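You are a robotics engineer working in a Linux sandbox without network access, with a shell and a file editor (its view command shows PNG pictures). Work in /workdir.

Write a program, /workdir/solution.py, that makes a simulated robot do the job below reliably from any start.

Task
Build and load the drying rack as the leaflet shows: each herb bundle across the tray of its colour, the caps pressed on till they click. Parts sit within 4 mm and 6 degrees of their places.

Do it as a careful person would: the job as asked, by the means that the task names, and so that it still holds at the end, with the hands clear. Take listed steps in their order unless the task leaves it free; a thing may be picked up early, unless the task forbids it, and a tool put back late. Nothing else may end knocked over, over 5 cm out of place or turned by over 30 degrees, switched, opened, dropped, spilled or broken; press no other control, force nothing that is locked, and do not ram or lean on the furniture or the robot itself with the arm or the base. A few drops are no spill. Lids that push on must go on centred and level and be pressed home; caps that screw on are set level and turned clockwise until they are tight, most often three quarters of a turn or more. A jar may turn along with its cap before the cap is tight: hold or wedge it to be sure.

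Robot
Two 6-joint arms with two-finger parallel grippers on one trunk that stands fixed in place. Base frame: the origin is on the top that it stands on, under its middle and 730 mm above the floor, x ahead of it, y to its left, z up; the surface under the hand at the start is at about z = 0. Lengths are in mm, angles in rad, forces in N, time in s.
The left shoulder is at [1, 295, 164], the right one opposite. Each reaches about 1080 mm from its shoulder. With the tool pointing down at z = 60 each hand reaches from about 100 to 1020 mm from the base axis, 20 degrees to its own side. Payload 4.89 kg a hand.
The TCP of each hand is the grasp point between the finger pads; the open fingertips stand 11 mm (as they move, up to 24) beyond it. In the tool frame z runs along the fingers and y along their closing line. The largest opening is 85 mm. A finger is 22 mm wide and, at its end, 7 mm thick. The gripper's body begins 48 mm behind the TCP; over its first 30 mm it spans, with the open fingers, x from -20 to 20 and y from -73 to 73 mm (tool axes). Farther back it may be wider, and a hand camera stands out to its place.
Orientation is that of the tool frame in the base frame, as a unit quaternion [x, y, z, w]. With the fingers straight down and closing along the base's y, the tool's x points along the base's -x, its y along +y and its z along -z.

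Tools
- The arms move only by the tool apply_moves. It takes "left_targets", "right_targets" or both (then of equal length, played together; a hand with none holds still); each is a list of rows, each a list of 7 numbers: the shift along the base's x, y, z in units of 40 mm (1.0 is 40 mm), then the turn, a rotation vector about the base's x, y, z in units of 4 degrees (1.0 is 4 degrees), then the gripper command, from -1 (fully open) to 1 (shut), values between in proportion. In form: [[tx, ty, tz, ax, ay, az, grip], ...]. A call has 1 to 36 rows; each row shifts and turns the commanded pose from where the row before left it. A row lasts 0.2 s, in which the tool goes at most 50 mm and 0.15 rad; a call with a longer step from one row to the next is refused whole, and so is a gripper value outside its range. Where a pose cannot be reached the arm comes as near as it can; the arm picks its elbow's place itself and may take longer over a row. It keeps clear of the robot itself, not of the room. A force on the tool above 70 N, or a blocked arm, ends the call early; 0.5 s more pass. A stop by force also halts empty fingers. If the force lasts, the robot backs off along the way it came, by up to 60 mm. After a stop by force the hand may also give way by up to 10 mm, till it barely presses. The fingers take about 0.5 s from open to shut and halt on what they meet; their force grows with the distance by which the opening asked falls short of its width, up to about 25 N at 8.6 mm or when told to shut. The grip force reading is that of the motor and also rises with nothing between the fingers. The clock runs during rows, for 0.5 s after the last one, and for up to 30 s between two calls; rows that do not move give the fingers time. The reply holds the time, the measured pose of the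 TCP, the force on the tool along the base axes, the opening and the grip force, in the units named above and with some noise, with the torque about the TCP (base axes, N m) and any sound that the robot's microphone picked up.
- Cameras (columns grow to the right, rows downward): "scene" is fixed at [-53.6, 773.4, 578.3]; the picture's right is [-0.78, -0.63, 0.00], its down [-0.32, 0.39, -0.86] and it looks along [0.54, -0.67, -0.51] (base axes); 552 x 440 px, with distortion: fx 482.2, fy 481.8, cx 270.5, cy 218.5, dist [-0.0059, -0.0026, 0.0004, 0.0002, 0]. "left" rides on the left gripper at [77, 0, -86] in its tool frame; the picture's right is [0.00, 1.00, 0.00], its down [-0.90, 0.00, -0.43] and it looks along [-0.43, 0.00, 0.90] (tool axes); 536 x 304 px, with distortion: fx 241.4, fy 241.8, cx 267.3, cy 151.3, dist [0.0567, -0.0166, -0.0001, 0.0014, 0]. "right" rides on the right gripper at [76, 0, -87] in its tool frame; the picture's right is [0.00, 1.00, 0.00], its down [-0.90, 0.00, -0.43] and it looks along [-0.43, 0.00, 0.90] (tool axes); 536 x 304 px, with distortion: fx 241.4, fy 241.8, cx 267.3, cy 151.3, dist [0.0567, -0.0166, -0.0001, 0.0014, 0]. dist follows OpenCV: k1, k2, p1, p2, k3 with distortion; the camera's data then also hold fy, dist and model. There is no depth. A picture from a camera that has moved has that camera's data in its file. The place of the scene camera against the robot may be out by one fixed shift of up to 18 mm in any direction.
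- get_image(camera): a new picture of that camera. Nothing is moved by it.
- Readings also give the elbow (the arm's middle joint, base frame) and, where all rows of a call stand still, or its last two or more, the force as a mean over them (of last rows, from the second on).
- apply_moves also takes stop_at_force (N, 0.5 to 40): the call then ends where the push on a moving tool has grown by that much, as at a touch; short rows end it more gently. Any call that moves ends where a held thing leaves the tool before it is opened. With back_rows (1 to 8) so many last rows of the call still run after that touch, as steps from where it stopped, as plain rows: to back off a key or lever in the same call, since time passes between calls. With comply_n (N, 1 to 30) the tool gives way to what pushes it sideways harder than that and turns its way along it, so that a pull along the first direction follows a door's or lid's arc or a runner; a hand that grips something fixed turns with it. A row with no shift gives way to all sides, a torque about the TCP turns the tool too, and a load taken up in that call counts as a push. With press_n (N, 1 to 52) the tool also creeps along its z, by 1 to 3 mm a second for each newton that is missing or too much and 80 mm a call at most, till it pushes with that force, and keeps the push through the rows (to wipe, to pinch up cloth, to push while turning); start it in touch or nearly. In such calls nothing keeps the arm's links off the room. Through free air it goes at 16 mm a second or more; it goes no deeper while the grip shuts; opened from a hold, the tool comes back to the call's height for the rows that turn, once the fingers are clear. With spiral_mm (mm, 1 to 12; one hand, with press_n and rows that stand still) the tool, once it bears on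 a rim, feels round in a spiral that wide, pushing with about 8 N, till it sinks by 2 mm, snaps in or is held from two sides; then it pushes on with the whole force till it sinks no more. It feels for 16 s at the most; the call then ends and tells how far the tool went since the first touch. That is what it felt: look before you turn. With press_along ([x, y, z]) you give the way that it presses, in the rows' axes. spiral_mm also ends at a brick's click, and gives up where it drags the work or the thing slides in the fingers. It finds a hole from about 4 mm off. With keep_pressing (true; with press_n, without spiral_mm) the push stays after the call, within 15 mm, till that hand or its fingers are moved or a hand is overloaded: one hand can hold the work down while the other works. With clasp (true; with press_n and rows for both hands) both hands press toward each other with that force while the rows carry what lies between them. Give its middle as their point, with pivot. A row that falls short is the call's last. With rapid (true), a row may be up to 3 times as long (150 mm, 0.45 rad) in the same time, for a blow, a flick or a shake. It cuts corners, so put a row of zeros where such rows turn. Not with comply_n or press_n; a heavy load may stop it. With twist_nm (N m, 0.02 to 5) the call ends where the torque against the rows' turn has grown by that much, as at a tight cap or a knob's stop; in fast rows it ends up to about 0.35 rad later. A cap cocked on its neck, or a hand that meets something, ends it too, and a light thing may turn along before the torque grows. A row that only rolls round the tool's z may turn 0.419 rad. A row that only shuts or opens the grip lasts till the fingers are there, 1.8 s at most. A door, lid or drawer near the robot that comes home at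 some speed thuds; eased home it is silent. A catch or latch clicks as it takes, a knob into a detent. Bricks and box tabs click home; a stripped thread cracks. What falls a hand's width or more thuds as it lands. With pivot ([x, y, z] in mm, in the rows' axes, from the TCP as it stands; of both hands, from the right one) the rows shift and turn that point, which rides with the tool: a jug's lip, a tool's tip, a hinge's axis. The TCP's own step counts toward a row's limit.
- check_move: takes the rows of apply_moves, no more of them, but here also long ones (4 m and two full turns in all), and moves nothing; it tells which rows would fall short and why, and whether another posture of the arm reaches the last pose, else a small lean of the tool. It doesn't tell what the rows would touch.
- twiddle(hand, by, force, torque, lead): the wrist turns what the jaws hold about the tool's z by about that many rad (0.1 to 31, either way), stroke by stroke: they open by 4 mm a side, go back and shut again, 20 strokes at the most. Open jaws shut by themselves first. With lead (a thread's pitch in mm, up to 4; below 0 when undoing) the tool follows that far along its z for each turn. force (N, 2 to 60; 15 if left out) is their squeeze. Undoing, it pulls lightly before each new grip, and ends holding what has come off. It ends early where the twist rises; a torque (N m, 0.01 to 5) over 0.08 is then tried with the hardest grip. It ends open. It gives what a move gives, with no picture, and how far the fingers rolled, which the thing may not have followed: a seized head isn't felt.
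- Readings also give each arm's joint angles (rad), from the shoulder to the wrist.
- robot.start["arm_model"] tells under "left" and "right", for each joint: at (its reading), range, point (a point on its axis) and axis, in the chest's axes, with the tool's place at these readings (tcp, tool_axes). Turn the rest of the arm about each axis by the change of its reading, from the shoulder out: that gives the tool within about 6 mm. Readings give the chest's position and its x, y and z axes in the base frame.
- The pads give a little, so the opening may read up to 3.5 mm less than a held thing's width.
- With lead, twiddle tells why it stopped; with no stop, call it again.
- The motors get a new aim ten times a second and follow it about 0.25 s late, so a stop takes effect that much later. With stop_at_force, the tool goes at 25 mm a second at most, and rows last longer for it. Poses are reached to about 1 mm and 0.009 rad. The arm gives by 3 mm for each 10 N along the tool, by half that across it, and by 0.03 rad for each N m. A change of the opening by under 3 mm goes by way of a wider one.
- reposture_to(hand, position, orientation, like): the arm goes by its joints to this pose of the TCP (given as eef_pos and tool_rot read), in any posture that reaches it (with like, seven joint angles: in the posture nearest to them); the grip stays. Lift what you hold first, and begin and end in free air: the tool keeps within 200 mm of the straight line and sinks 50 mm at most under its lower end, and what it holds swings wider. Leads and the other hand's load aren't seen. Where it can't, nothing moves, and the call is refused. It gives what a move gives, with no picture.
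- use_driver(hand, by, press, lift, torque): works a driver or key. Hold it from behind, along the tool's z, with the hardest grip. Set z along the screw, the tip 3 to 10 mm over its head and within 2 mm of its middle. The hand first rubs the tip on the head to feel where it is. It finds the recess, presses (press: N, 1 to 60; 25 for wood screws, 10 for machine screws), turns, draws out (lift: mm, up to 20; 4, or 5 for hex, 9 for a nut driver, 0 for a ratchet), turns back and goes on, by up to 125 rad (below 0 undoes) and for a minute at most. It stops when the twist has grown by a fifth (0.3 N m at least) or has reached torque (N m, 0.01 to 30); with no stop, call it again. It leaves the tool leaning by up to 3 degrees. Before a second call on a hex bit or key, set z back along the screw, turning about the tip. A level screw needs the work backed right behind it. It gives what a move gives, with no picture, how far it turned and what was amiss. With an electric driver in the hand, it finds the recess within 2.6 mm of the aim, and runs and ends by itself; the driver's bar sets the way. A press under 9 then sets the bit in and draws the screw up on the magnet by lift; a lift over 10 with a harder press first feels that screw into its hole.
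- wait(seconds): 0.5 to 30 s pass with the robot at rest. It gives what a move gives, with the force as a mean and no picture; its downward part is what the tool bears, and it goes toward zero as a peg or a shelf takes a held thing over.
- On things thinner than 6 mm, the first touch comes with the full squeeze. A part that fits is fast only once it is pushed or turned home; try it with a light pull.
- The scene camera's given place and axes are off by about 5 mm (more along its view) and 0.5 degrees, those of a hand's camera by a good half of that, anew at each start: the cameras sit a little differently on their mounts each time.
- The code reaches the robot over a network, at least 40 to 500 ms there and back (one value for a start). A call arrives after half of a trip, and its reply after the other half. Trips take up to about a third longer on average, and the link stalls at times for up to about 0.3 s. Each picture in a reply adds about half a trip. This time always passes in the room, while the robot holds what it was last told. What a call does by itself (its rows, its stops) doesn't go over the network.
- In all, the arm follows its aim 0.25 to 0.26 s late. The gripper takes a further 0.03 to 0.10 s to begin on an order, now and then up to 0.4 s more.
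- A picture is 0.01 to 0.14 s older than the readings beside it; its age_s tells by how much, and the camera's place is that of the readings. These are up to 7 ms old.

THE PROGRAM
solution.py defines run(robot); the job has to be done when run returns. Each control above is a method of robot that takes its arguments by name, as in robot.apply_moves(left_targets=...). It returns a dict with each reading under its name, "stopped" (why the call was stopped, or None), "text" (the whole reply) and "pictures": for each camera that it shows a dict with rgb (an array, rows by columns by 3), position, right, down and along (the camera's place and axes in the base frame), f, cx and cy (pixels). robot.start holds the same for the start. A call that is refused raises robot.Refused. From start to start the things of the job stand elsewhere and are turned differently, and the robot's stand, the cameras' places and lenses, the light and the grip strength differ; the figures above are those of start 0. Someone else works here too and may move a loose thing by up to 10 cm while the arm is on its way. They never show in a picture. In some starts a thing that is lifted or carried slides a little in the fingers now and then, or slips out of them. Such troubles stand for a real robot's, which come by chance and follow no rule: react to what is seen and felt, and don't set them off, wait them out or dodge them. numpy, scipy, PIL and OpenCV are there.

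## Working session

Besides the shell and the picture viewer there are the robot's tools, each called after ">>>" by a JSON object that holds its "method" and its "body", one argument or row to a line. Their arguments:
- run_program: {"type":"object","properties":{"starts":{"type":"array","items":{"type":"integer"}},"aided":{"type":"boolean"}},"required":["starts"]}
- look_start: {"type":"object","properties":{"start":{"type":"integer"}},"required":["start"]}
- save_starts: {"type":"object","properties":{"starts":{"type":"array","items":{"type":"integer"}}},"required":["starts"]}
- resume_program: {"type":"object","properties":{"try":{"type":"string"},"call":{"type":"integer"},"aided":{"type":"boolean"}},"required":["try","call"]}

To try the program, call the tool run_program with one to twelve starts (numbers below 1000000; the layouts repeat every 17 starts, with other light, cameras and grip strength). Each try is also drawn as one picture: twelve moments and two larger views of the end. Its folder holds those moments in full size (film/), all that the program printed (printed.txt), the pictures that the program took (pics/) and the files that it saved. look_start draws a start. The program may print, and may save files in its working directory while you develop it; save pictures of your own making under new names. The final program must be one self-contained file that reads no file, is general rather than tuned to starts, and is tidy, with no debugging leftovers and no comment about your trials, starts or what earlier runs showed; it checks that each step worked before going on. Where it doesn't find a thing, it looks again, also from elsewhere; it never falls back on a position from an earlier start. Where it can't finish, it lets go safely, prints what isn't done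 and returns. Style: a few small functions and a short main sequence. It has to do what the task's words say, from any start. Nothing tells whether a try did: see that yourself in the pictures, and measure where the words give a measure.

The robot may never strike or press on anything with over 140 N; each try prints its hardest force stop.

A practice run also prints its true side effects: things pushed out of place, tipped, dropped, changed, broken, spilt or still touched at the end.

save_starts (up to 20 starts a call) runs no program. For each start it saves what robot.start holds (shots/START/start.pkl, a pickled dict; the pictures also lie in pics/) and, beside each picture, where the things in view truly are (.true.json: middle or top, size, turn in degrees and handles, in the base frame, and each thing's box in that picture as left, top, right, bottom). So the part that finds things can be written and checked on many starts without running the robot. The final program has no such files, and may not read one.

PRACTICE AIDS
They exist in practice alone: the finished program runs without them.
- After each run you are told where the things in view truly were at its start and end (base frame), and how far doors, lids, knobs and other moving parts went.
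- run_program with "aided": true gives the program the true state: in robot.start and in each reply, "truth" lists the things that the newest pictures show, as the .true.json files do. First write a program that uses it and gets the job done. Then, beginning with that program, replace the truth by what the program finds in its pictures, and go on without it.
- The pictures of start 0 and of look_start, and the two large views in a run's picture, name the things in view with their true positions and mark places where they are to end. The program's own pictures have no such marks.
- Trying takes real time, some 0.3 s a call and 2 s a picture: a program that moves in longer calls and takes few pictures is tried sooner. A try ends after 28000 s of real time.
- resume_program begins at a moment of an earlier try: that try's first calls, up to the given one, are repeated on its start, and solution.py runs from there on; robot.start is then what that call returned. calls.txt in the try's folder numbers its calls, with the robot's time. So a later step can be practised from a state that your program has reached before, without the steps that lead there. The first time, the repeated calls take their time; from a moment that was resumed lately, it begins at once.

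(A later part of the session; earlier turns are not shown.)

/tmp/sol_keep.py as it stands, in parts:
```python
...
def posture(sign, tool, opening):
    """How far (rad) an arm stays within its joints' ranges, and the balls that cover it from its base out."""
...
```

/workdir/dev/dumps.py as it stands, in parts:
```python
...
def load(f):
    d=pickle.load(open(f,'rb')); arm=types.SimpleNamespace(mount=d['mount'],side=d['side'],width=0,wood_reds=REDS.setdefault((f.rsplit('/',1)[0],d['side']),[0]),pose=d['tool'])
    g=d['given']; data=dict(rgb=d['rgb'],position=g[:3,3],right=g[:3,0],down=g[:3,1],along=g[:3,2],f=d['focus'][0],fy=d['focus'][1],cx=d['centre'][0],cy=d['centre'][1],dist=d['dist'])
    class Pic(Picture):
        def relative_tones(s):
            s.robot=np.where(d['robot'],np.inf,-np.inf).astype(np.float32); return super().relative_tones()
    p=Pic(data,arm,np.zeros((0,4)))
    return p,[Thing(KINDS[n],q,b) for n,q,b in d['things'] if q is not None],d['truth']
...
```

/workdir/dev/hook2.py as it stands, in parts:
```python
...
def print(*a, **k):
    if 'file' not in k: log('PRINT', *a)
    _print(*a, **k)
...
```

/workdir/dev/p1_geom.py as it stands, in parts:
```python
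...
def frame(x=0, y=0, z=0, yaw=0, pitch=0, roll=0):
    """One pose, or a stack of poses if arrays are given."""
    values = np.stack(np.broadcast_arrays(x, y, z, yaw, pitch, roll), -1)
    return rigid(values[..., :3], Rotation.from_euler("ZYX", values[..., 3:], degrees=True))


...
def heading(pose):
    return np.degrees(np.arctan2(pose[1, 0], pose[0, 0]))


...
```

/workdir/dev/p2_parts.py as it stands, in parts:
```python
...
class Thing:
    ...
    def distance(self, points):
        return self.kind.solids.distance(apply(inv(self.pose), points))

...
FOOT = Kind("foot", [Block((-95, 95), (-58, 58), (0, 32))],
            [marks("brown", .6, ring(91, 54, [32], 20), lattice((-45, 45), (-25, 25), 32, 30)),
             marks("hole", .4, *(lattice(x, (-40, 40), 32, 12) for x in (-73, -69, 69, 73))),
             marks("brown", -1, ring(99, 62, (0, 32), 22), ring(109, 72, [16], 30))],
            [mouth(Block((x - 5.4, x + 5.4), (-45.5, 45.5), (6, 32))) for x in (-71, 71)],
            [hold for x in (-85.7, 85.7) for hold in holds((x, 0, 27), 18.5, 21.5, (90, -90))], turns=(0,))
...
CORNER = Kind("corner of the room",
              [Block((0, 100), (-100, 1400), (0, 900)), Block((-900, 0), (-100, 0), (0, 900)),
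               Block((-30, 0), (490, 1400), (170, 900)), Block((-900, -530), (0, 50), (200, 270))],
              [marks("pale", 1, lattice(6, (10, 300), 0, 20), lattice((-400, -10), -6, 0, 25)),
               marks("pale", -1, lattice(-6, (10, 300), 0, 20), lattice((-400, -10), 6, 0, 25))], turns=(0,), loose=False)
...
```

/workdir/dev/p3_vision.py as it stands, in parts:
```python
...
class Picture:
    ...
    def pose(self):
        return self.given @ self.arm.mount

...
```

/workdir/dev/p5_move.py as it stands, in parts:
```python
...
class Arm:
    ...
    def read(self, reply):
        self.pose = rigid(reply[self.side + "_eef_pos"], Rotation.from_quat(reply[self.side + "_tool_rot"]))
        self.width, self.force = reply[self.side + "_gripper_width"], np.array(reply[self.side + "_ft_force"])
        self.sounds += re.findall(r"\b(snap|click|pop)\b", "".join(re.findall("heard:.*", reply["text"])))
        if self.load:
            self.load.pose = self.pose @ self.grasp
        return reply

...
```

>>> {"method": "run_program", "body": {
  "starts": [100,101,102,103,104,105,106,107,108,109,110,111]
}}

```text
start 100: the program ran to its end; ended at 1278 s after 710 calls; force stops 0; side effects: none; picture: runs/025_start100/film.png
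truly, at the start (base frame, mm): rack foot middle [408.0, -76.0, 16.0], turned 82.0 degrees; ladder side middle [438.0, 137.0, 121.0], turned -90.0 degrees; top rail middle [193.0, 131.0, 6.0], turned -176.0 degrees; ladder side middle [438.0, 73.0, 121.0], turned -90.0 degrees; top rail middle [511.0, 343.0, 6.0], turned 166.0 degrees; green drying tray middle [240.0, -246.0, 12.0], turned -87.0 degrees; mint bundle middle [323.0, -397.0, 9.0], turned -84.0 degrees; yellow drying tray middle [189.0, 274.0, 12.0], turned -39.0 degrees; chamomile bundle middle [449.0, -305.0, 9.0], turned -99.0 degrees; red drying tray middle [259.0, -540.0, 12.0], turned 167.0 degrees; rose bundle middle [388.0, -295.0, 9.0], turned -90.0 degrees; purple drying tray middle [205.0, -13.0, 12.0], turned 32.0 degrees; lavender bundle middle [418.0, -543.0, 9.0], turned -134.0 degrees; drying sign middle [438.0, 203.0, 54.0], turned 0.0 degrees; dowel cap middle [443.0, -215.0, 9.0], turned -30.0 degrees; dowel cap middle [589.0, -381.0, 9.0], turned 77.0 degrees
truly, at the end (base frame, mm): rack foot middle [401.0, -67.0, 16.0], turned -35.0 degrees; ladder side middle [459.0, -108.0, 121.0], turned -35.0 degrees; top rail middle [381.0, -95.0, 219.0], turned 145.0 degrees; ladder side middle [343.0, -26.0, 121.0], turned -35.0 degrees; top rail middle [420.0, -40.0, 219.0], turned 145.0 degrees; green drying tray middle [391.0, -82.0, 58.0], turned -35.0 degrees; yellow drying tray middle [392.0, -81.0, 100.0], turned -35.0 degrees; red drying tray middle [392.0, -83.0, 142.0], turned -35.0 degrees; purple drying tray middle [391.0, -83.0, 184.0], turned -35.0 degrees; lavender bundle middle [397.0, -76.0, 185.0], turned 146.0 degrees; drying sign middle [421.0, -40.0, 246.0],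 turned -34.0 degrees; dowel cap middle [440.0, -136.0, 234.0], turned -12.0 degrees; dowel cap middle [479.0, -80.0, 234.0], turned 86.0 degrees; dowel cap middle [323.0, -54.0, 234.0], turned 151.0 degrees; dowel cap middle [362.0, 2.0, 234.0], turned 109.0 degrees
The rack is built and loaded.

start 101: the program ran to its end; ended at 1405 s after 736 calls; force stops 0; side effects: none; picture: runs/025_start101/film.png
truly, at the start (base frame, mm): rack foot middle [427.0, -24.0, 16.0], turned 91.0 degrees; ladder side middle [438.0, 187.0, 121.0], turned -90.0 degrees; top rail middle [514.0, 349.0, 6.0], turned 150.0 degrees; ladder side middle [438.0, 123.0, 121.0], turned -90.0 degrees; top rail middle [346.0, 373.0, 6.0], turned -48.0 degrees; green drying tray middle [241.0, -221.0, 12.0], turned 26.0 degrees; mint bundle middle [479.0, -368.0, 9.0], turned -89.0 degrees; yellow drying tray middle [280.0, 202.0, 12.0], turned -93.0 degrees; chamomile bundle middle [461.0, -228.0, 9.0], turned 106.0 degrees; red drying tray middle [203.0, -437.0, 12.0], turned 74.0 degrees; rose bundle middle [382.0, -240.0, 9.0], turned -85.0 degrees; purple drying tray middle [208.0, 1.0, 12.0], turned -80.0 degrees; lavender bundle middle [384.0, -457.0, 9.0], turned -72.0 degrees; drying sign middle [438.0, 253.0, 54.0], turned 0.0 degrees; dowel cap middle [407.0, -376.0, 9.0], turned -91.0 degrees; dowel cap middle [310.0, -444.0, 9.0], turned 73.0 degrees
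truly, at the end (base frame, mm): rack foot middle [400.0, -41.0, 16.0], turned 10.0 degrees; ladder side middle [470.0, -29.0, 121.0], turned -170.0 degrees; top rail middle [394.0, -7.0, 219.0], turned -171.0 degrees; ladder side middle [330.0, -52.0, 121.0], turned -170.0 degrees; top rail middle [406.0, -74.0, 219.0], turned 10.0 degrees; green drying tray middle [403.0, -58.0, 58.0], turned 9.0 degrees; yellow drying tray middle [403.0, -58.0, 100.0], turned 10.0 degrees; red drying tray middle [403.0, -57.0, 142.0], turned 10.0 degrees; purple drying tray middle [403.0, -56.0, 184.0], turned 10.0 degrees; lavender bundle middle [402.0, -46.0, 185.0], turned 10.0 degrees; drying sign middle [394.0, -7.0, 246.0], turned 10.0 degrees; dowel cap middle [464.0, 5.0, 234.0], turned 0.0 degrees; dowel cap middle [476.0, -62.0, 234.0], turned 69.0 degrees; dowel cap middle [325.0, -18.0, 234.0], turned 24.0 degrees; dowel cap middle [336.0, -86.0, 234.0], turned -71.0 degrees
Trying again: the fingers did not get the foot
Trying again: the fingers did not get the foot
Trying again: the fingers did not get the cap
The rack is built and loaded.

start 102: the program ran to its end; ended at 1175 s after 691 calls; force stops 0; side effects: none; picture: runs/025_start102/film.png
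truly, at the start (base frame, mm): rack foot middle [437.0, -48.0, 16.0], turned 75.0 degrees; ladder side middle [438.0, 187.0, 121.0], turned -90.0 degrees; top rail middle [377.0, 424.0, 6.0], turned -94.0 degrees; ladder side middle [438.0, 123.0, 121.0], turned -90.0 degrees; top rail middle [619.0, 373.0, 6.0], turned -136.0 degrees; green drying tray middle [256.0, -213.0, 12.0], turned -171.0 degrees; mint bundle middle [454.0, -323.0, 9.0], turned 164.0 degrees; yellow drying tray middle [250.0, 349.0, 12.0], turned -171.0 degrees; chamomile bundle middle [628.0, -336.0, 9.0], turned 23.0 degrees; red drying tray middle [258.0, -484.0, 12.0], turned 48.0 degrees; rose bundle middle [410.0, -223.0, 9.0], turned 111.0 degrees; purple drying tray middle [197.0, -36.0, 12.0], turned -158.0 degrees; lavender bundle middle [565.0, -459.0, 9.0], turned -166.0 degrees; drying sign middle [438.0, 253.0, 54.0], turned 0.0 degrees; dowel cap middle [479.0, -263.0, 9.0], turned -155.0 degrees; dowel cap middle [326.0, -99.0, 9.0], turned -72.0 degrees
truly, at the end (base frame, mm): rack foot middle [415.0, -20.0, 16.0], turned -7.0 degrees; ladder side middle [486.0, -29.0, 121.0], turned -7.0 degrees; top rail middle [411.0, -53.0, 219.0], turned -7.0 degrees; ladder side middle [344.0, -11.0, 121.0], turned -7.0 degrees; top rail middle [420.0, 14.0, 219.0], turned 173.0 degrees; green drying tray middle [412.0, -38.0, 58.0], turned -7.0 degrees; mint bundle middle [414.0, -28.0, 59.0], turned -7.0 degrees; yellow drying tray middle [413.0, -36.0, 100.0], turned -7.0 degrees; red drying tray middle [412.0, -38.0, 142.0], turned -7.0 degrees; purple drying tray middle [412.0, -36.0, 184.0], turned -7.0 degrees; lavender bundle middle [414.0, -26.0, 185.0], turned -7.0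 degrees; drying sign middle [421.0, 15.0, 246.0], turned -7.0 degrees; dowel cap middle [482.0, -63.0, 234.0], turned -146.0 degrees; dowel cap middle [490.0, 5.0, 234.0], turned -66.0 degrees; dowel cap middle [349.0, 23.0, 234.0], turned 40.0 degrees; dowel cap middle [340.0, -45.0, 234.0], turned 81.0 degrees
The rack is built and loaded.

start 103: the program ran to its end; ended at 1565 s after 878 calls; force stops 0; side effects: none; picture: runs/025_start103/film.png
truly, at the start (base frame, mm): rack foot middle [374.0, -103.0, 16.0], turned -74.0 degrees; ladder side middle [438.0, 137.0, 121.0], turned -90.0 degrees; top rail middle [398.0, 321.0, 6.0], turned 82.0 degrees; ladder side middle [438.0, 73.0, 121.0], turned -90.0 degrees; top rail middle [544.0, 297.0, 6.0], turned 162.0 degrees; green drying tray middle [213.0, -250.0, 12.0], turned -90.0 degrees; mint bundle middle [445.0, -451.0, 9.0], turned -103.0 degrees; yellow drying tray middle [234.0, 214.0, 12.0], turned 57.0 degrees; chamomile bundle middle [481.0, -308.0, 9.0], turned -108.0 degrees; red drying tray middle [232.0, -484.0, 12.0], turned 14.0 degrees; rose bundle middle [325.0, -311.0, 9.0], turned 94.0 degrees; purple drying tray middle [173.0, -4.0, 12.0], turned -138.0 degrees; lavender bundle middle [560.0, -557.0, 9.0], turned -64.0 degrees; drying sign middle [438.0, 203.0, 54.0], turned 0.0 degrees; dowel cap middle [529.0, -465.0, 9.0], turned 122.0 degrees; dowel cap middle [362.0, -463.0, 9.0], turned -136.0 degrees
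truly, at the end (base frame, mm): rack foot middle [379.0, -102.0, 16.0], turned -74.0 degrees; ladder side middle [399.0, -170.0, 121.0], turned -74.0 degrees; top rail middle [411.0, -92.0, 219.0], turned 106.0 degrees; ladder side middle [360.0, -33.0, 121.0], turned -74.0 degrees; top rail middle [346.0, -111.0, 219.0], turned 106.0 degrees; green drying tray middle [362.0, -107.0, 58.0], turned -74.0 degrees; yellow drying tray middle [362.0, -107.0, 100.0], turned -74.0 degrees; red drying tray middle [363.0, -107.0, 142.0], turned -74.0 degrees; purple drying tray middle [362.0, -107.0, 184.0], turned -74.0 degrees; lavender bundle middle [374.0, -103.0, 185.0], turned -74.0 degrees; drying sign middle [411.0, -91.0, 246.0], turned -74.0 degrees; dowel cap middle [431.0, -160.0, 234.0], turned 120.0 degrees; dowel cap middle [366.0, -179.0, 234.0], turned -136.0 degrees; dowel cap middle [327.0, -43.0, 234.0], turned -64.0 degrees; dowel cap middle [393.0, -24.0, 234.0], turned -50.0 degrees
Trying again: the right arm did not get through: stopped in row 2 (right hand): the arm was blocked (forearm on something outside); the commanded pose is now the measured one
Trying again: the mint bundle slipped out of the fingers
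Trying again: the right arm did not get through: stopped in row 2 (right hand): the arm was blocked (forearm on something outside); the commanded pose is now the measured one
The rack is built and loaded.

start 104: the program ran to its end; ended at 1216 s after 703 calls; force stops 0; side effects: none; picture: runs/025_start104/film.png
truly, at the start (base frame, mm): rack foot middle [384.0, 33.0, 16.0], turned -95.0 degrees; ladder side middle [438.0, 237.0, 121.0], turned -90.0 degrees; top rail middle [390.0, 415.0, 6.0], turned -93.0 degrees; ladder side middle [438.0, 173.0, 121.0], turned -90.0 degrees; top rail middle [516.0, 467.0, 6.0], turned 89.0 degrees; green drying tray middle [214.0, -150.0, 12.0], turned -95.0 degrees; mint bundle middle [449.0, -484.0, 9.0], turned 170.0 degrees; yellow drying tray middle [238.0, 270.0, 12.0], turned 48.0 degrees; chamomile bundle middle [471.0, -173.0, 9.0], turned -97.0 degrees; red drying tray middle [226.0, -377.0, 12.0], turned 85.0 degrees; rose bundle middle [410.0, -386.0, 9.0], turned -100.0 degrees; purple drying tray middle [172.0, 44.0, 12.0], turned 115.0 degrees; lavender bundle middle [398.0, -205.0, 9.0], turned -70.0 degrees; drying sign middle [438.0, 303.0, 54.0], turned 0.0 degrees; dowel cap middle [681.0, -262.0, 9.0], turned -32.0 degrees; dowel cap middle [526.0, -183.0, 9.0], turned -54.0 degrees
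truly, at the end (base frame, mm): rack foot middle [389.0, 32.0, 16.0], turned -95.0 degrees; ladder side middle [383.0, -38.0, 121.0], turned -95.0 degrees; top rail middle [423.0, 29.0, 219.0], turned -95.0 degrees; ladder side middle [395.0, 103.0, 121.0], turned -95.0 degrees; top rail middle [354.0, 35.0, 219.0], turned 85.0 degrees; green drying tray middle [371.0, 34.0, 58.0], turned -95.0 degrees; yellow drying tray middle [373.0, 34.0, 100.0], turned -95.0 degrees; red drying tray middle [373.0, 33.0, 142.0], turned -95.0 degrees; purple drying tray middle [374.0, 33.0, 184.0], turned -95.0 degrees; lavender bundle middle [386.0, 34.0, 185.0], turned -95.0 degrees; drying sign middle [423.0, 29.0, 246.0], turned -95.0 degrees; dowel cap middle [429.0, 100.0, 234.0], turned 0.0 degrees; dowel cap middle [349.0, -35.0, 234.0], turned -57.0 degrees; dowel cap middle [417.0, -41.0, 234.0], turned 28.0 degrees; dowel cap middle [361.0, 105.0, 234.0], turned -163.0 degrees
The rack is built and loaded.

start 105: the program ran to its end; ended at 1137 s after 681 calls; force stops 0; side effects: none; picture: runs/025_start105/film.png
truly, at the start (base frame, mm): rack foot middle [305.0, 4.0, 16.0], turned 1.0 degrees; ladder side middle [438.0, 237.0, 121.0], turned -90.0 degrees; top rail middle [523.0, 410.0, 6.0], turned -87.0 degrees; ladder side middle [438.0, 173.0, 121.0], turned -90.0 degrees; top rail middle [418.0, 484.0, 6.0], turned -75.0 degrees; green drying tray middle [236.0, -190.0, 12.0], turned -102.0 degrees; mint bundle middle [629.0, -312.0, 9.0], turned -40.0 degrees; yellow drying tray middle [280.0, 414.0, 12.0], turned -90.0 degrees; chamomile bundle middle [478.0, -264.0, 9.0], turned 25.0 degrees; red drying tray middle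 [256.0, -404.0, 12.0], turned 69.0 degrees; rose bundle middle [470.0, 23.0, 9.0], turned -103.0 degrees; purple drying tray middle [108.0, 167.0, 12.0], turned -105.0 degrees; lavender bundle middle [443.0, -416.0, 9.0], turned 103.0 degrees; drying sign middle [438.0, 303.0, 54.0], turned 0.0 degrees; dowel cap middle [502.0, -85.0, 9.0], turned -156.0 degrees; dowel cap middle [581.0, -389.0, 9.0], turned -115.0 degrees
truly, at the end (base frame, mm): rack foot middle [305.0, 5.0, 16.0], turned 1.0 degrees; ladder side middle [376.0, 7.0, 121.0], turned -179.0 degrees; top rail middle [304.0, 39.0, 219.0], turned 1.0 degrees; ladder side middle [234.0, 4.0, 121.0], turned -179.0 degrees; top rail middle [306.0, -29.0, 219.0], turned 1.0 degrees; green drying tray middle [305.0, -12.0, 58.0], turned 2.0 degrees; yellow drying tray middle [306.0, -12.0, 100.0], turned 1.0 degrees; red drying tray middle [306.0, -13.0, 142.0], turned 1.0 degrees; purple drying tray middle [306.0, -12.0, 184.0], turned 1.0 degrees; lavender bundle middle [305.0, 0.0, 185.0], turned -180.0 degrees; drying sign middle [305.0, 39.0, 246.0], turned 1.0 degrees; dowel cap middle [376.0, -27.0, 234.0], turned -152.0 degrees; dowel cap middle [233.0, 38.0, 234.0], turned -173.0 degrees; dowel cap middle [375.0, 41.0, 234.0], turned -37.0 degrees; dowel cap middle [235.0, -30.0, 234.0], turned -61.0 degrees
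Trying again: the fingers did not get the cap
The rack is built and loaded.

start 106: the program ran to its end; ended at 1135 s after 725 calls; force stops 0; side effects: none; picture: runs/025_start106/film.png
truly, at the start (base frame, mm): rack foot middle [397.0, 29.0, 16.0], turned -87.0 degrees; ladder side middle [438.0, 237.0, 121.0], turned -90.0 degrees; top rail middle [489.0, 348.0, 6.0], turned 4.0 degrees; ladder side middle [438.0, 173.0, 121.0], turned -90.0 degrees; top rail middle [473.0, 454.0, 6.0], turned -134.0 degrees; green drying tray middle [148.0, -208.0, 12.0], turned 41.0 degrees; mint bundle middle [537.0, -257.0, 9.0], turned -176.0 degrees; yellow drying tray middle [275.0, 438.0, 12.0], turned 134.0 degrees; chamomile bundle middle [479.0, -160.0, 9.0], turned -100.0 degrees; rose bundle middle [224.0, -65.0, 9.0], turned -12.0 degrees; purple drying tray middle [169.0, 157.0, 12.0], turned -43.0 degrees; lavender bundle middle [323.0, -181.0, 9.0], turned 80.0 degrees; drying sign middle [438.0, 303.0, 54.0], turned 0.0 degrees; dowel cap middle [613.0, -284.0, 9.0], turned -6.0 degrees; dowel cap middle [518.0, -351.0, 9.0], turned 50.0 degrees; dowel cap middle [428.0, -114.0, 9.0], turned -102.0 degrees
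truly, at the end (base frame, mm): rack foot middle [401.0, 29.0, 16.0], turned -86.0 degrees; ladder side middle [405.0, -42.0, 121.0], turned -86.0 degrees; top rail middle [434.0, 31.0, 219.0], turned 94.0 degrees; ladder side middle [397.0, 100.0, 121.0], turned -86.0 degrees; top rail middle [367.0, 26.0, 219.0], turned -87.0 degrees; green drying tray middle [383.0, 29.0, 58.0], turned -86.0 degrees; yellow drying tray middle [384.0, 28.0, 100.0], turned -86.0 degrees; red drying tray middle [383.0, 28.0, 142.0], turned -87.0 degrees; purple drying tray middle [384.0, 28.0, 184.0], turned -87.0 degrees; lavender bundle middle [396.0, 29.0, 185.0], turned 94.0 degrees; drying sign middle [434.0, 30.0, 246.0], turned -86.0 degrees; dowel cap middle [431.0, 102.0, 234.0], turned -30.0 degrees; dowel cap middle [439.0, -40.0, 234.0], turned 50.0 degrees; dowel cap middle [372.0, -44.0, 234.0], turned -123.0 degrees; dowel cap middle [363.0, 98.0, 234.0], turned -29.0 degrees
The rack is built and loaded.

start 107: the program ran to its end; ended at 1058 s after 609 calls; force stops 0; side effects: none; picture: runs/025_start107/film.png
truly, at the start (base frame, mm): rack foot middle [432.0, -99.0, 16.0], turned -96.0 degrees; ladder side middle [438.0, 137.0, 121.0], turned -90.0 degrees; top rail middle [583.0, 249.0, 6.0], turned 130.0 degrees; ladder side middle [438.0, 73.0, 121.0], turned -90.0 degrees; top rail middle [400.0, 382.0, 6.0], turned 97.0 degrees; green drying tray middle [248.0, -292.0, 12.0], turned -76.0 degrees; mint bundle middle [396.0, -435.0, 9.0], turned -87.0 degrees; yellow drying tray middle [279.0, 232.0, 12.0], turned 10.0 degrees; chamomile bundle middle [469.0, -271.0, 9.0], turned 8.0 degrees; rose bundle middle [368.0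, -290.0, 9.0], turned -86.0 degrees; purple drying tray middle [169.0, -48.0, 12.0], turned -23.0 degrees; lavender bundle middle [512.0, -425.0, 9.0], turned -157.0 degrees; drying sign middle [438.0, 203.0, 54.0], turned 0.0 degrees; dowel cap middle [626.0, -499.0, 9.0], turned -80.0 degrees; dowel cap middle [686.0, -345.0, 9.0], turned -48.0 degrees; dowel cap middle [565.0, -362.0, 9.0], turned 103.0 degrees
truly, at the end (base frame, mm): rack foot middle [437.0, -100.0, 16.0], turned -96.0 degrees; ladder side middle [430.0, -170.0, 121.0], turned -96.0 degrees; top rail middle [404.0, -96.0, 219.0], turned 84.0 degrees; ladder side middle [444.0, -29.0, 121.0], turned -96.0 degrees; top rail middle [471.0, -104.0, 219.0], turned 84.0 degrees; green drying tray middle [420.0, -97.0, 58.0], turned -96.0 degrees; yellow drying tray middle [420.0, -98.0, 100.0], turned -96.0 degrees; red drying tray middle [419.0, -97.0, 142.0], turned -96.0 degrees; purple drying tray middle [420.0, -98.0, 184.0], turned -96.0 degrees; lavender bundle middle [431.0, -99.0, 185.0], turned 84.0 degrees; drying sign middle [471.0, -104.0, 246.0], turned -96.0 degrees; dowel cap middle [397.0, -167.0, 234.0], turned -92.0 degrees; dowel cap middle [478.0, -32.0, 234.0], turned -24.0 degrees; dowel cap middle [410.0, -26.0, 234.0], turned 92.0 degrees; dowel cap middle [464.0, -173.0, 234.0], turned 83.0 degrees
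The rack is built and loaded.

start 108: the program ran to its end; ended at 2101 s after 1033 calls; force stops 0; side effects: none; picture: runs/025_start108/film.png
truly, at the start (base frame, mm): rack foot middle [429.0, -95.0, 16.0], turned 85.0 degrees; ladder side middle [438.0, 137.0, 121.0], turned -90.0 degrees; top rail middle [424.0, 329.0, 6.0], turned -103.0 degrees; ladder side middle [438.0, 73.0, 121.0], turned -90.0 degrees; top rail middle [592.0, 357.0, 6.0], turned 103.0 degrees; green drying tray middle [166.0, -199.0, 12.0], turned 81.0 degrees; mint bundle middle [347.0, -324.0, 9.0], turned 94.0 degrees; yellow drying tray middle [251.0, 374.0, 12.0], turned 52.0 degrees; chamomile bundle middle [425.0, -426.0, 9.0], turned -172.0 degrees; red drying tray middle [204.0, -516.0, 12.0], turned -93.0 degrees; rose bundle middle [181.0, -361.0, 9.0], turned -5.0 degrees; purple drying tray middle [207.0, 49.0, 12.0], turned -139.0 degrees; lavender bundle middle [561.0, -538.0, 9.0], turned 74.0 degrees; drying sign middle [438.0, 203.0, 54.0], turned 0.0 degrees; dowel cap middle [299.0, -209.0, 9.0], turned -121.0 degrees; dowel cap middle [263.0, -367.0, 9.0], turned -7.0 degrees
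truly, at the end (base frame, mm): rack foot middle [420.0, -90.0, 16.0], turned -32.0 degrees; ladder side middle [481.0, -127.0, 121.0], turned -32.0 degrees; top rail middle [439.0, -61.0, 219.0], turned -32.0 degrees; ladder side middle [361.0, -52.0, 121.0], turned -32.0 degrees; top rail middle [402.0, -118.0, 219.0], turned 148.0 degrees; green drying tray middle [412.0, -105.0, 58.0], turned -32.0 degrees; yellow drying tray middle [412.0, -105.0, 100.0], turned -32.0 degrees; red drying tray middle [411.0, -106.0, 142.0], turned -31.0 degrees; purple drying tray middle [413.0, -105.0, 184.0], turned -32.0 degrees; lavender bundle middle [420.0, -95.0, 185.0], turned 148.0 degrees; drying sign middle [439.0, -60.0, 246.0], turned -32.0 degrees; dowel cap middle [342.0, -80.0, 234.0], turned -133.0 degrees; dowel cap middle [463.0, -156.0, 234.0], turned -38.0 degrees; dowel cap middle [379.0, -23.0, 234.0], turned 29.0 degrees; dowel cap middle [499.0, -99.0, 234.0], turned -44.0 degrees
Trying again: the fingers did not get the chamomile bundle
Trying again: the chamomile bundle does not lie true in its tray
Trying again: the red tray is not where it was
The rack is built and loaded.

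start 109: the program ran to its end; ended at 1127 s after 692 calls; force stops 0; side effects: none; picture: runs/025_start109/film.png
truly, at the start (base frame, mm): rack foot middle [415.0, 36.0, 16.0], turned -96.0 degrees; ladder side middle [438.0, 237.0, 121.0], turned -90.0 degrees; top rail middle [379.0, 385.0, 6.0], turned -93.0 degrees; ladder side middle [438.0, 173.0, 121.0], turned -90.0 degrees; top rail middle [596.0, 438.0, 6.0], turned -84.0 degrees; green drying tray middle [227.0, -256.0, 12.0], turned 159.0 degrees; mint bundle middle [373.0, -413.0, 9.0], turned 91.0 degrees; yellow drying tray middle [280.0, 380.0, 12.0], turned -98.0 degrees; chamomile bundle middle [243.0, 70.0, 9.0], turned -180.0 degrees; red drying tray middle [226.0, -467.0, 12.0], turned 78.0 degrees; rose bundle middle [406.0, -171.0, 9.0], turned -13.0 degrees; purple drying tray middle [201.0, 198.0, 12.0], turned -14.0 degrees; lavender bundle middle [479.0, -372.0, 9.0], turned 92.0 degrees; drying sign middle [438.0, 303.0, 54.0], turned 0.0 degrees; dowel cap middle [435.0, -234.0, 9.0], turned 62.0 degrees; dowel cap middle [268.0, -145.0, 9.0], turned -96.0 degrees
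truly, at the end (base frame, mm): rack foot middle [420.0, 35.0, 16.0], turned -96.0 degrees; ladder side middle [413.0, -36.0, 121.0], turned -96.0 degrees; top rail middle [454.0, 31.0, 219.0], turned -96.0 degrees; ladder side middle [428.0, 105.0, 121.0], turned -96.0 degrees; top rail middle [386.0, 38.0, 219.0], turned -96.0 degrees; green drying tray middle [402.0, 38.0, 58.0], turned -96.0 degrees; yellow drying tray middle [403.0, 37.0, 100.0], turned -96.0 degrees; red drying tray middle [403.0, 36.0, 142.0], turned -97.0 degrees; purple drying tray middle [403.0, 36.0, 184.0], turned -96.0 degrees; lavender bundle middle [415.0, 35.0, 185.0], turned 83.0 degrees; drying sign middle [453.0, 31.0, 246.0], turned -96.0 degrees; dowel cap middle [447.0, -39.0, 234.0], turned 67.0 degrees; dowel cap middle [394.0, 109.0, 234.0], turned -109.0 degrees; dowel cap middle [379.0, -32.0, 234.0], turned -33.0 degrees; dowel cap middle [462.0, 102.0, 234.0], turned -58.0 degrees
The rack is built and loaded.

start 110: the program ran to its end; ended at 1972 s after 1062 calls; force stops 0; side effects: none; picture: runs/025_start110/film.png
truly, at the start (base frame, mm): rack foot middle [393.0, 45.0, 16.0], turned 1.0 degrees; ladder side middle [438.0, 237.0, 121.0], turned -90.0 degrees; top rail middle [349.0, 402.0, 6.0], turned -95.0 degrees; ladder side middle [438.0, 173.0, 121.0], turned -90.0 degrees; top rail middle [493.0, 425.0, 6.0], turned 114.0 degrees; green drying tray middle [179.0, -28.0, 12.0], turned 107.0 degrees; mint bundle middle [348.0, -336.0, 9.0], turned -96.0 degrees; yellow drying tray middle [216.0, 467.0, 12.0], turned -58.0 degrees; chamomile bundle middle [438.0, -188.0, 9.0], turned -111.0 degrees; red drying tray middle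 [209.0, -275.0, 12.0], turned -59.0 degrees; rose bundle middle [451.0, -71.0, 9.0], turned 32.0 degrees; purple drying tray middle [270.0, 207.0, 12.0], turned -91.0 degrees; lavender bundle middle [436.0, -333.0, 9.0], turned -78.0 degrees; drying sign middle [438.0, 303.0, 54.0], turned 0.0 degrees; dowel cap middle [657.0, -286.0, 9.0], turned -109.0 degrees; dowel cap middle [542.0, -341.0, 9.0], turned 168.0 degrees
truly, at the end (base frame, mm): rack foot middle [393.0, 47.0, 16.0], turned 1.0 degrees; ladder side middle [464.0, 49.0, 121.0], turned -179.0 degrees; top rail middle [392.0, 81.0, 219.0], turned -178.0 degrees; ladder side middle [322.0, 46.0, 121.0], turned -179.0 degrees; top rail middle [394.0, 13.0, 219.0], turned -178.0 degrees; green drying tray middle [393.0, 29.0, 58.0], turned 2.0 degrees; yellow drying tray middle [393.0, 31.0, 100.0], turned 1.0 degrees; red drying tray middle [393.0, 32.0, 142.0], turned 1.0 degrees; purple drying tray middle [393.0, 30.0, 184.0], turned 2.0 degrees; lavender bundle middle [392.0, 40.0, 185.0], turned 1.0 degrees; drying sign middle [392.0, 81.0, 246.0], turned 1.0 degrees; dowel cap middle [321.0, 80.0, 234.0], turned -44.0 degrees; dowel cap middle [464.0, 15.0, 234.0], turned 155.0 degrees; dowel cap middle [323.0, 12.0, 234.0], turned 27.0 degrees; dowel cap middle [463.0, 83.0, 234.0], turned 75.0 degrees
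Trying again: the fingers did not get the cap
Trying again: the cap slipped out of the fingers
Trying again: the red tray slipped out of the fingers
The rack is built and loaded.

start 111: the program ran to its end; ended at 1131 s after 745 calls; force stops 0; side effects: none; picture: runs/025_start111/film.png
truly, at the start (base frame, mm): rack foot middle [409.0, -70.0, 16.0], turned -95.0 degrees; ladder side middle [438.0, 137.0, 121.0], turned -90.0 degrees; top rail middle [340.0, 329.0, 6.0], turned -89.0 degrees; ladder side middle [438.0, 73.0, 121.0], turned -90.0 degrees; top rail middle [494.0, 345.0, 6.0], turned 25.0 degrees; green drying tray middle [201.0, -261.0, 12.0], turned 68.0 degrees; mint bundle middle [416.0, -436.0, 9.0], turned -131.0 degrees; yellow drying tray middle [197.0, 194.0, 12.0], turned 10.0 degrees; chamomile bundle middle [479.0, -322.0, 9.0], turned -58.0 degrees; red drying tray middle [274.0, -512.0, 12.0], turned -113.0 degrees; rose bundle middle [370.0, -322.0, 9.0], turned -129.0 degrees; purple drying tray middle [196.0, -56.0, 12.0], turned 58.0 degrees; lavender bundle middle [581.0, -518.0, 9.0], turned 62.0 degrees; drying sign middle [438.0, 203.0, 54.0], turned 0.0 degrees; dowel cap middle [674.0, -371.0, 9.0], turned 176.0 degrees; dowel cap middle [385.0, -243.0, 9.0], turned -82.0 degrees
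truly, at the end (base frame, mm): rack foot middle [413.0, -71.0, 16.0], turned -95.0 degrees; ladder side middle [407.0, -142.0, 121.0], turned -95.0 degrees; top rail middle [447.0, -74.0, 219.0], turned -95.0 degrees; ladder side middle [419.0, 0.0, 121.0], turned -95.0 degrees; top rail middle [379.0, -67.0, 219.0], turned 85.0 degrees; green drying tray middle [396.0, -69.0, 58.0], turned -95.0 degrees; yellow drying tray middle [396.0, -69.0, 100.0], turned -95.0 degrees; red drying tray middle [397.0, -69.0, 142.0], turned -95.0 degrees; purple drying tray middle [397.0, -69.0, 184.0], turned -95.0 degrees; lavender bundle middle [409.0, -70.0, 185.0], turned 86.0 degrees; drying sign middle [448.0, -74.0, 246.0], turned -95.0 degrees; dowel cap middle [385.0, 3.0, 234.0], turned -163.0 degrees; dowel cap middle [373.0, -138.0, 234.0], turned -71.0 degrees; dowel cap middle [453.0, -3.0, 234.0], turned 126.0 degrees; dowel cap middle [441.0, -144.0, 234.0], turned -53.0 degrees
Trying again: the fingers did not get the top rail
The rack is built and loaded.
```

```bash
cd /workdir/runs; ls 025_start103 | grep -v "^d[0-9]\|^state" | head; grep -n -B8 -A4 "blocked" 025_start103/log.txt | cut -c1-230 | head -90
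```

```text
calls.txt
film
film.png
log.txt
pics
printed.txt
solution.py
84-[280 520s]   touch 3 True [ 71.2 -33.8 226.2   0.2  -0.2   0. ] [-0.3  0.7 -0.4] 17.5
85-[282 523s] STATE 282_load_tray_green
86-[286 531s]   find green tray 1 OK [0.87, 0.98] 0.32 [ 213.9 -250.7    0.   -90.8]  d017_find
87-[297 547s]   grasp green tray right [-61.    6.   29.5 -90.    0.  180. ] w 6.2
88-[303 562s]   touch 3 True [ 467.7 -118.5    0.3 -100.6    0.    -0.2] [0.  0.3 0.1] 6.2
89-[309 569s]   find mint bundle 1 OK [0.96, 1.0] 0.32 [ 444.7 -452.3    0.  -102.1]  d018_find
90-[317 582s]   grasp mint bundle right [  6.1   0.   28.5 180.  -15.  180. ] w 32.0
91-[322 588s]   find green tray 1 OK [0.67, 0.68] 0.35 [ 389.7 -582.8    0.  -174.8]  d019_find
92:[327 597s]    reply: the right forearm leant on something, up to 63 N | stopped in row 6 (right hand): the arm was blocked (forearm on something outside); the commanded pose is now the measured one
93-[327 597s]   touch 3 True [ 464.9 -116.7   21.4 -100.6    0.4    0.3] [0.2 0.7 0.3] 32.0
94-[328 599s]    reply: the right forearm leant on something, up to 33 N
95-[328 599s]   touch 6 True [ 474.2 -119.5    4.3 -100.8    0.2    0.2] [-0.3  0.2 -0.1] 32.0
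96-[329 600s]    reply: the right forearm leant on something, up to 17 N
97-[330 601s]    reply: the right forearm leant on something, up to 34 N
98-[331 602s]    reply: the right forearm leant on something, up to 64 N
99:[332 604s]    reply: the right forearm leant on something, up to 77 N | stopped in row 2 (right hand): the arm was blocked (forearm on something outside); the commanded pose is now the measured one
100:[332 604s] PRINT Trying again: the right arm did not get through: stopped in row 2 (right hand): the arm was blocked (forearm on something outside); the commanded pose is now the measured one
101-[333 606s]    reply: the right forearm leant on something, up to 6 N
102-[333 606s]   touch 8 False [ 472.6 -121.5   35.  -100.8   -0.1   -0.5] [-0.4 -0.1  0.4] 32.0
103-[334 608s]   touch 8 False [ 471.9 -122.2   65.  -100.8   -0.1   -0.5] [-0.2 -1.4  0.2] 32.0
104-[340 621s]   touch 3 True [355.8 -28.9   0.2 -28.4   0.3   0.1] [-0.2  0.1  1.9] 32.0
--
108-[389 708s]   find green tray 1 OK [0.83, 0.79] 0.27 [ 389.8 -582.3   -0.  -174.8]  d022_find
109-[391 712s] PRINT Trying again: the mint bundle slipped out of the fingers
110-[392 713s]    reply: stopped in row 4 (right hand): the held thing left the tool; the commanded pose is now the measured one
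111-[392 713s]   touch0 8 True [ -0.8   0.7 -27.2] [-0.6  0.1 -0.4] 0.0
112-[450 815s]   FALLEN mint bundle True [ 389.7 -593.4    4.     5.8    0.     0. ]  agree 0.27 []
113-[450 815s]   rack 0.67 [ 0.  0. -0.]  d027_rack
114-[453 824s]   find mint bundle 1 OK [0.91, 1.0] 0.35 [ 390.5 -593.4    4.     5.5]  d028_find
115-[459 834s]    reply: the right forearm leant on something, up to 49 N
116:[460 835s]    reply: the right forearm leant on something, up to 75 N | stopped in row 2 (right hand): the arm was blocked (forearm on something outside); the commanded pose is now the measured one
117:[460 835s] PRINT Trying again: the right arm did not get through: stopped in row 2 (right hand): the arm was blocked (forearm on something outside); the commanded pose is now the measured one
118-[461 837s]    reply: the right forearm leant on something, up to 6 N
119-[490 893s]   rack 0.67 [0.1 0.  0. ]  d029_rack
120-[496 913s]   find mint bundle 1 OK [0.95, 0.92] 0.33 [ 389.4 -593.6    4.     6.1]  d030_find
121-[506 927s]   grasp mint bundle right [  6.1  -0.   28.5  -0.   15.  180. ] w 32.2
```

View /workdir/runs/025_start103/film.png

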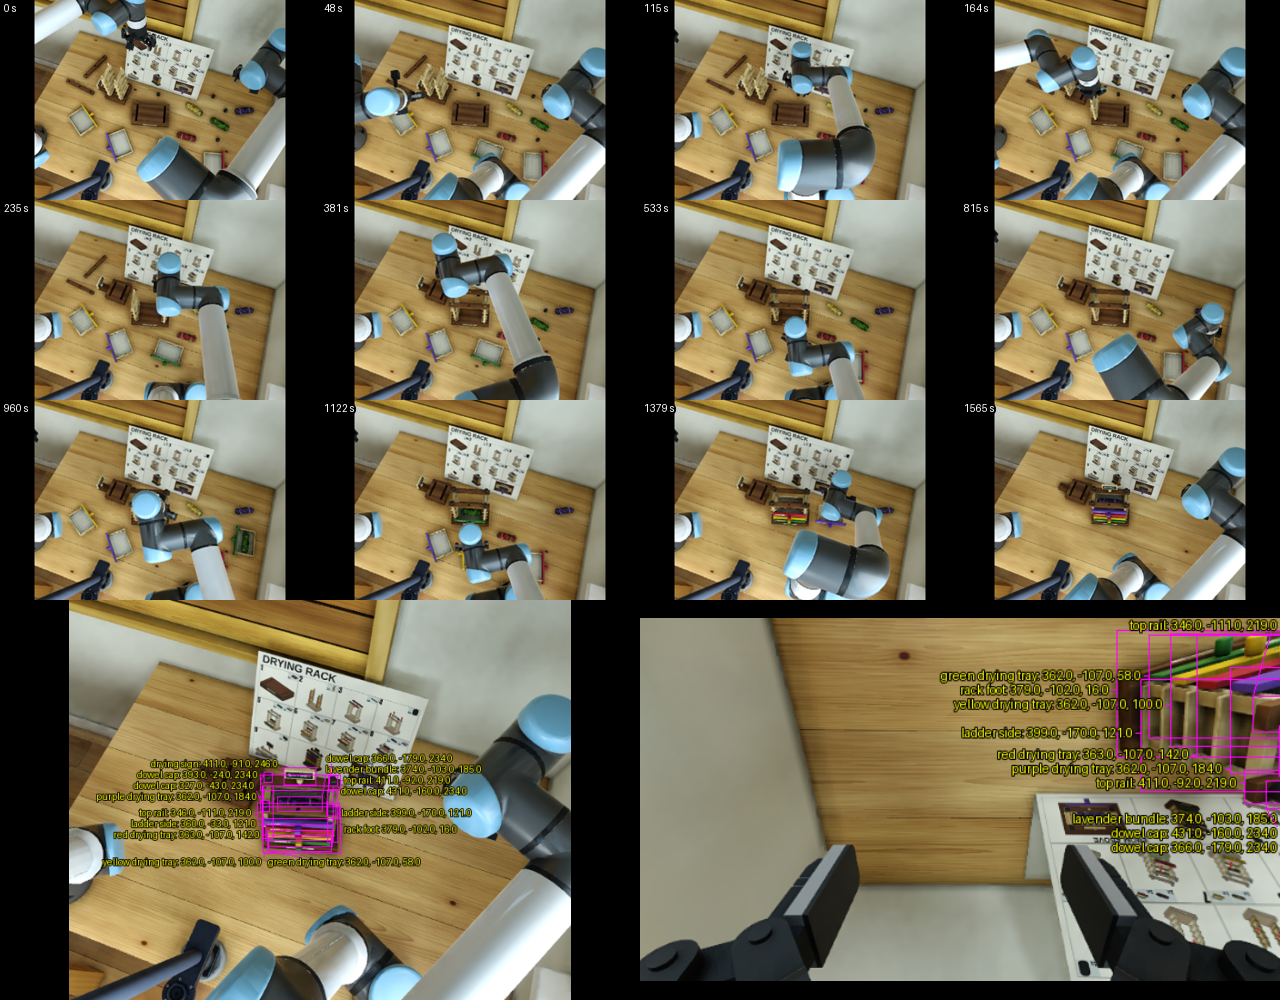

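```bash
cd /workdir/runs; for r in 0{1[4-9],2[0-5]}_*; do n=$(grep -c "leant" $r/log.txt 2>/dev/null); [ "$n" != "0" ] && [ -n "$n" ] && echo $r $n $(grep -o "the [a-z]* [a-z ]* leant on [a-z ]*, up to [0-9]* N" $r/log.txt | sort -t' ' -k9 -n | tail -1); done; ls 025_start103/film; sed -n 322,333p 025_start103/calls.txt | cut -c1-200; grep -n "corner\|survey" 025_start103/log.txt | head -3 | cut -c1-200; cat ../dev/callpic.py | head -30; cat ../dev/dumps.py
```

```text
014_start4 10 the right forearm leant on something, up to 80 N
015_start6 2 the right upper arm leant on something, up to 4 N
017_start9 2 the right wrist leant on something, up to 99 N
018_start12 6 the right forearm leant on something, up to 33 N
018_start6 8 the left upper arm leant on something, up to 9 N
023_start39 2 the right forearm leant on something, up to 77 N
025_start103 10 the right forearm leant on something, up to 77 N
00_0s.png
01_48s.png
02_115s.png
03_164s.png
04_235s.png
05_381s.png
06_533s.png
07_815s.png
08_960s.png
09_1122s.png
10_1379s.png
11_1565s.png
322 588.8 s get_image
323 590.6 s apply_moves
324 591.8 s apply_moves
325 593.0 s apply_moves
326 594.2 s apply_moves
327 596.9 s apply_moves
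328 599.1 s apply_moves
329 600.2 s apply_moves
330 601.4 s apply_moves
331 602.5 s apply_moves
332 603.6 s apply_moves
333 606.0 s apply_moves
18:[57 115s] survey [array([-0. ,  0.9,  1.1,  0.1, -0.1,  0. ]), array([-1.5,  1.4,  1.8, -0. ,  0.3, -0.1])] [ 374.3 -102.8    0.   -74.4    0.     0. ] 
import glob,os
def callpic(run,call):
    """the picture file of a get_image call"""
    gets=[int(l.split()[0]) for l in open(run+'/calls.txt') if 'get_image' in l]
    fs=sorted((f for f in glob.glob(run+'/pics/*.png') if not os.path.basename(f).startswith('000')),key=lambda f:int(os.path.basename(f).split('_')[0]))
    assert len(gets)==len(fs),(len(gets),len(fs))
    return dict(zip(gets,fs))[call]
import pickle,glob,sys,time,types
sys.path.insert(0,'/workdir/dev')
exec(open('/workdir/dev/off.py').read())
np.set_printoptions(precision=1,suppress=True,linewidth=200)
KINDS={k.name:k for k in [CAMERA_POLE,CORNER,LEAFLET,FOOT,RAIL,HOLDER,CAP,LADDER,SIGN,*TRAYS.values(),*BUNDLES.values()]}
REDS={}
def load(f):
    d=pickle.load(open(f,'rb')); arm=types.SimpleNamespace(mount=d['mount'],side=d['side'],width=0,wood_reds=REDS.setdefault((f.rsplit('/',1)[0],d['side']),[0]),pose=d['tool'])
    g=d['given']; data=dict(rgb=d['rgb'],position=g[:3,3],right=g[:3,0],down=g[:3,1],along=g[:3,2],f=d['focus'][0],fy=d['focus'][1],cx=d['centre'][0],cy=d['centre'][1],dist=d['dist'])
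    class Pic(Picture):
        def relative_tones(s):
            s.robot=np.where(d['robot'],np.inf,-np.inf).astype(np.float32); return super().relative_tones()
    p=Pic(data,arm,np.zeros((0,4)))
    return p,[Thing(KINDS[n],q,b) for n,q,b in d['things'] if q is not None],d['truth']
def true_pose(kind,T,near=None):
    n=NAME.get(kind.name,kind.name.replace(' tray',' drying tray')); c=[u for u in T if u['name']==n]
    if not c: return None
    u=c[0] if near is None else min(c,key=lambda u:norm(near[:3,3]-u['centre']))
    return frame(*u['centre'],u['yaw'])@frame(0,0,-kind.extent[2].mean())
def ortho(p,pose,z,xs=65,ys=30,s=3):
    X,Y=np.meshgrid(np.arange(-xs,xs,1/s),np.arange(ys,-ys,-1/s)); u=np.float32(p.project(apply(pose,np.c_[X.ravel(),Y.ravel(),X.ravel()*0+z]))).reshape(*X.shape,2)
    return cv2.remap(np.ascontiguousarray(p.rgb[...,::-1]),u,None,cv2.INTER_CUBIC),u
```

```bash
cd /workdir/runs; grep -n -B4 -A3 "leant" 023_start39/log.txt | cut -c1-220 | head -30; cd ../dev; cat > t_lean.py <<'E'
exec(open('/workdir/dev/dumps.py').read())
run='/workdir/runs/025_start103'
p,things,_=load(run+'/d019_find.pkl')
for t in things:
    if t.kind in (CORNER,): print(t.pose[:3,3],heading(t.pose)); corner=t
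foot=[t for t in things if t.kind is FOOT][0]
for z in (21.4,4.3):
  bundle=foot.pose@frame(464.9,-116.7,z,-100.6)
  tool=bundle@frame(6.1,0,28.5,180,-15,180)
  sl,b=posture(-1,tool,32)
  print(tool[:3,3],tool[:3,2],sl)
  for i,ball in enumerate(b[:37]): print(i,ball, corner.distance([ball[:3]])[0]-ball[3])
E
python3 t_lean.py | head -42
```

```text
126-[465 896s]   find rose bundle 1 OK [0.68, 1.0] 0.28 [ 368.7 -290.     0.    94. ] err [ 0.7  0.  -0. ] yaw 0.0 tilt 0/0 d035_find
127-[473 908s]   grasp rose bundle right [ -6.1   0.   28.5  -0.  -15.  180. ] w 31.8
128-[478 916s]   find red tray 1 OK [0.84, 0.64] 0.33 [ 419.3 -574.5    0.   170.9] err [0.3 0.5 0. ] yaw -0.1 tilt 0/0 d036_find
129-[482 924s]   touch 3 True [486.   31.    4.   86.8  -0.   -0.2] [ 0.1 -0.7  0.8] 31.8
130:[487 930s]    reply: the right forearm leant on something, up to 77 N | stopped in row 4 (right hand): the arm was blocked (forearm on something outside); the commanded pose is now the measured one
131-[487 930s]   touch 9 True [483.5  39.5   5.8  86.6  -0.3   0.1] [ 0.5 -1.1  1. ] 31.8
132:[488 932s]    reply: the right forearm leant on something, up to 21 N
133-[492 936s]   touch 3 False [485.   30.8   4.   86.7   0.   -0.1] [ 0.1 -0.2  0.8] 31.8
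134-[498 943s]   find red tray 1 OK [0.91, 0.94] 0.34 [ 420.5 -575.     0.   171. ] err [ 0.5 -0.   0. ] yaw 0.0 tilt 0/0 d037_find
135-[498 943s]   find rose bundle 1 OK [0.68, 1.0] 0.34 [ 417.5 -585.4    4.    -8.1] err [-0.5  0.6  0. ] yaw 0.9 tilt 0/0 d038_find
[ 750.2 -695.5    0. ] 0.16414277170531769
[ 385.6 -582.6   49.9] [ 0.3  0.  -1. ] 0.17858579469985214
0 [  60. -420.    0.   76.] 201.45965576171875
1 [  60. -420.   82.   76.] 180.24575805664062
2 [  60. -420.  164.   76.] 154.2908935546875
3 [  60. -420.  164.   66.] 164.2908935546875
4 [ 118.5 -383.5  164.    66. ] 200.2677001953125
5 [ 177.1 -346.9  164.    66. ] 236.33700561523438
6 [ 177.1 -346.9  164.    62. ] 240.33700561523438
7 [ 174.  -342.1  210.9   62. ] 243.06082153320312
8 [ 171.  -337.2  257.7   62. ] 247.93560791015625
9 [ 168.  -332.3  304.6   62. ] 254.7080078125
10 [ 164.9 -327.5  351.5   62. ] 267.9079895019531
11 [ 161.9 -322.6  398.4   62. ] 287.0217590332031
12 [ 158.9 -317.7  445.2   62. ] 311.14166259765625
13 [ 155.8 -312.9  492.1   62. ] 322.3095397949219
14 [ 152.8 -308.   539.    62. ] 327.184326171875
15 [ 149.7 -303.1  585.9   62. ] 332.0591125488281
16 [ 149.7 -303.1  585.9   64. ] 330.0591125488281
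17 [  94.6 -337.6  585.9   64. ] 295.8039245605469
18 [  39.5 -372.   585.9   64. ] 261.54876708984375
19 [  39.5 -372.   585.9   50. ] 275.54876708984375
20 [  54.6 -397.1  546.6   50. ] 250.35107421875
21 [  69.7 -422.3  507.4   50. ] 225.15341186523438
22 [  84.8 -447.4  468.1   50. ] 199.95574951171875
23 [  99.9 -472.6  428.9   50. ] 174.758056640625
24 [ 115.  -497.7  389.6   50. ] 141.5160675048828
25 [ 130.1 -522.9  350.4   50. ] 98.07730102539062
26 [ 145.2 -548.1  311.1   50. ] 57.35765838623047
27 [ 160.3 -573.2  271.9   50. ] 23.991455078125
28 [ 160.3 -573.2  271.9   50. ] 23.991455078125
29 [ 212.8 -534.6  271.3   50. ] 62.449317932128906
30 [ 265.4 -496.   270.7   50. ] 107.70761108398438
31 [ 265.4 -496.   270.7   50. ] 107.70761108398438
32 [ 297.4 -547.3  277.9   50. ] 76.44438934326172
33 [ 329.5 -598.7  285.2   50. ] 47.965118408203125
34 [ 329.5 -598.7  285.2   48. ] 49.965118408203125
35 [ 335.4 -592.8  250.7   48. ] 55.86878967285156
36 [ 341.2 -586.9  216.1   48. ] 61.7724609375
[ 385.6 -582.6   32.8] [ 0.3  0.  -1. ] 0.15768919508117385
0 [  60. -420.    0.   76.] 201.45965576171875
1 [  60. -420.   82.   76.] 180.24575805664062
```

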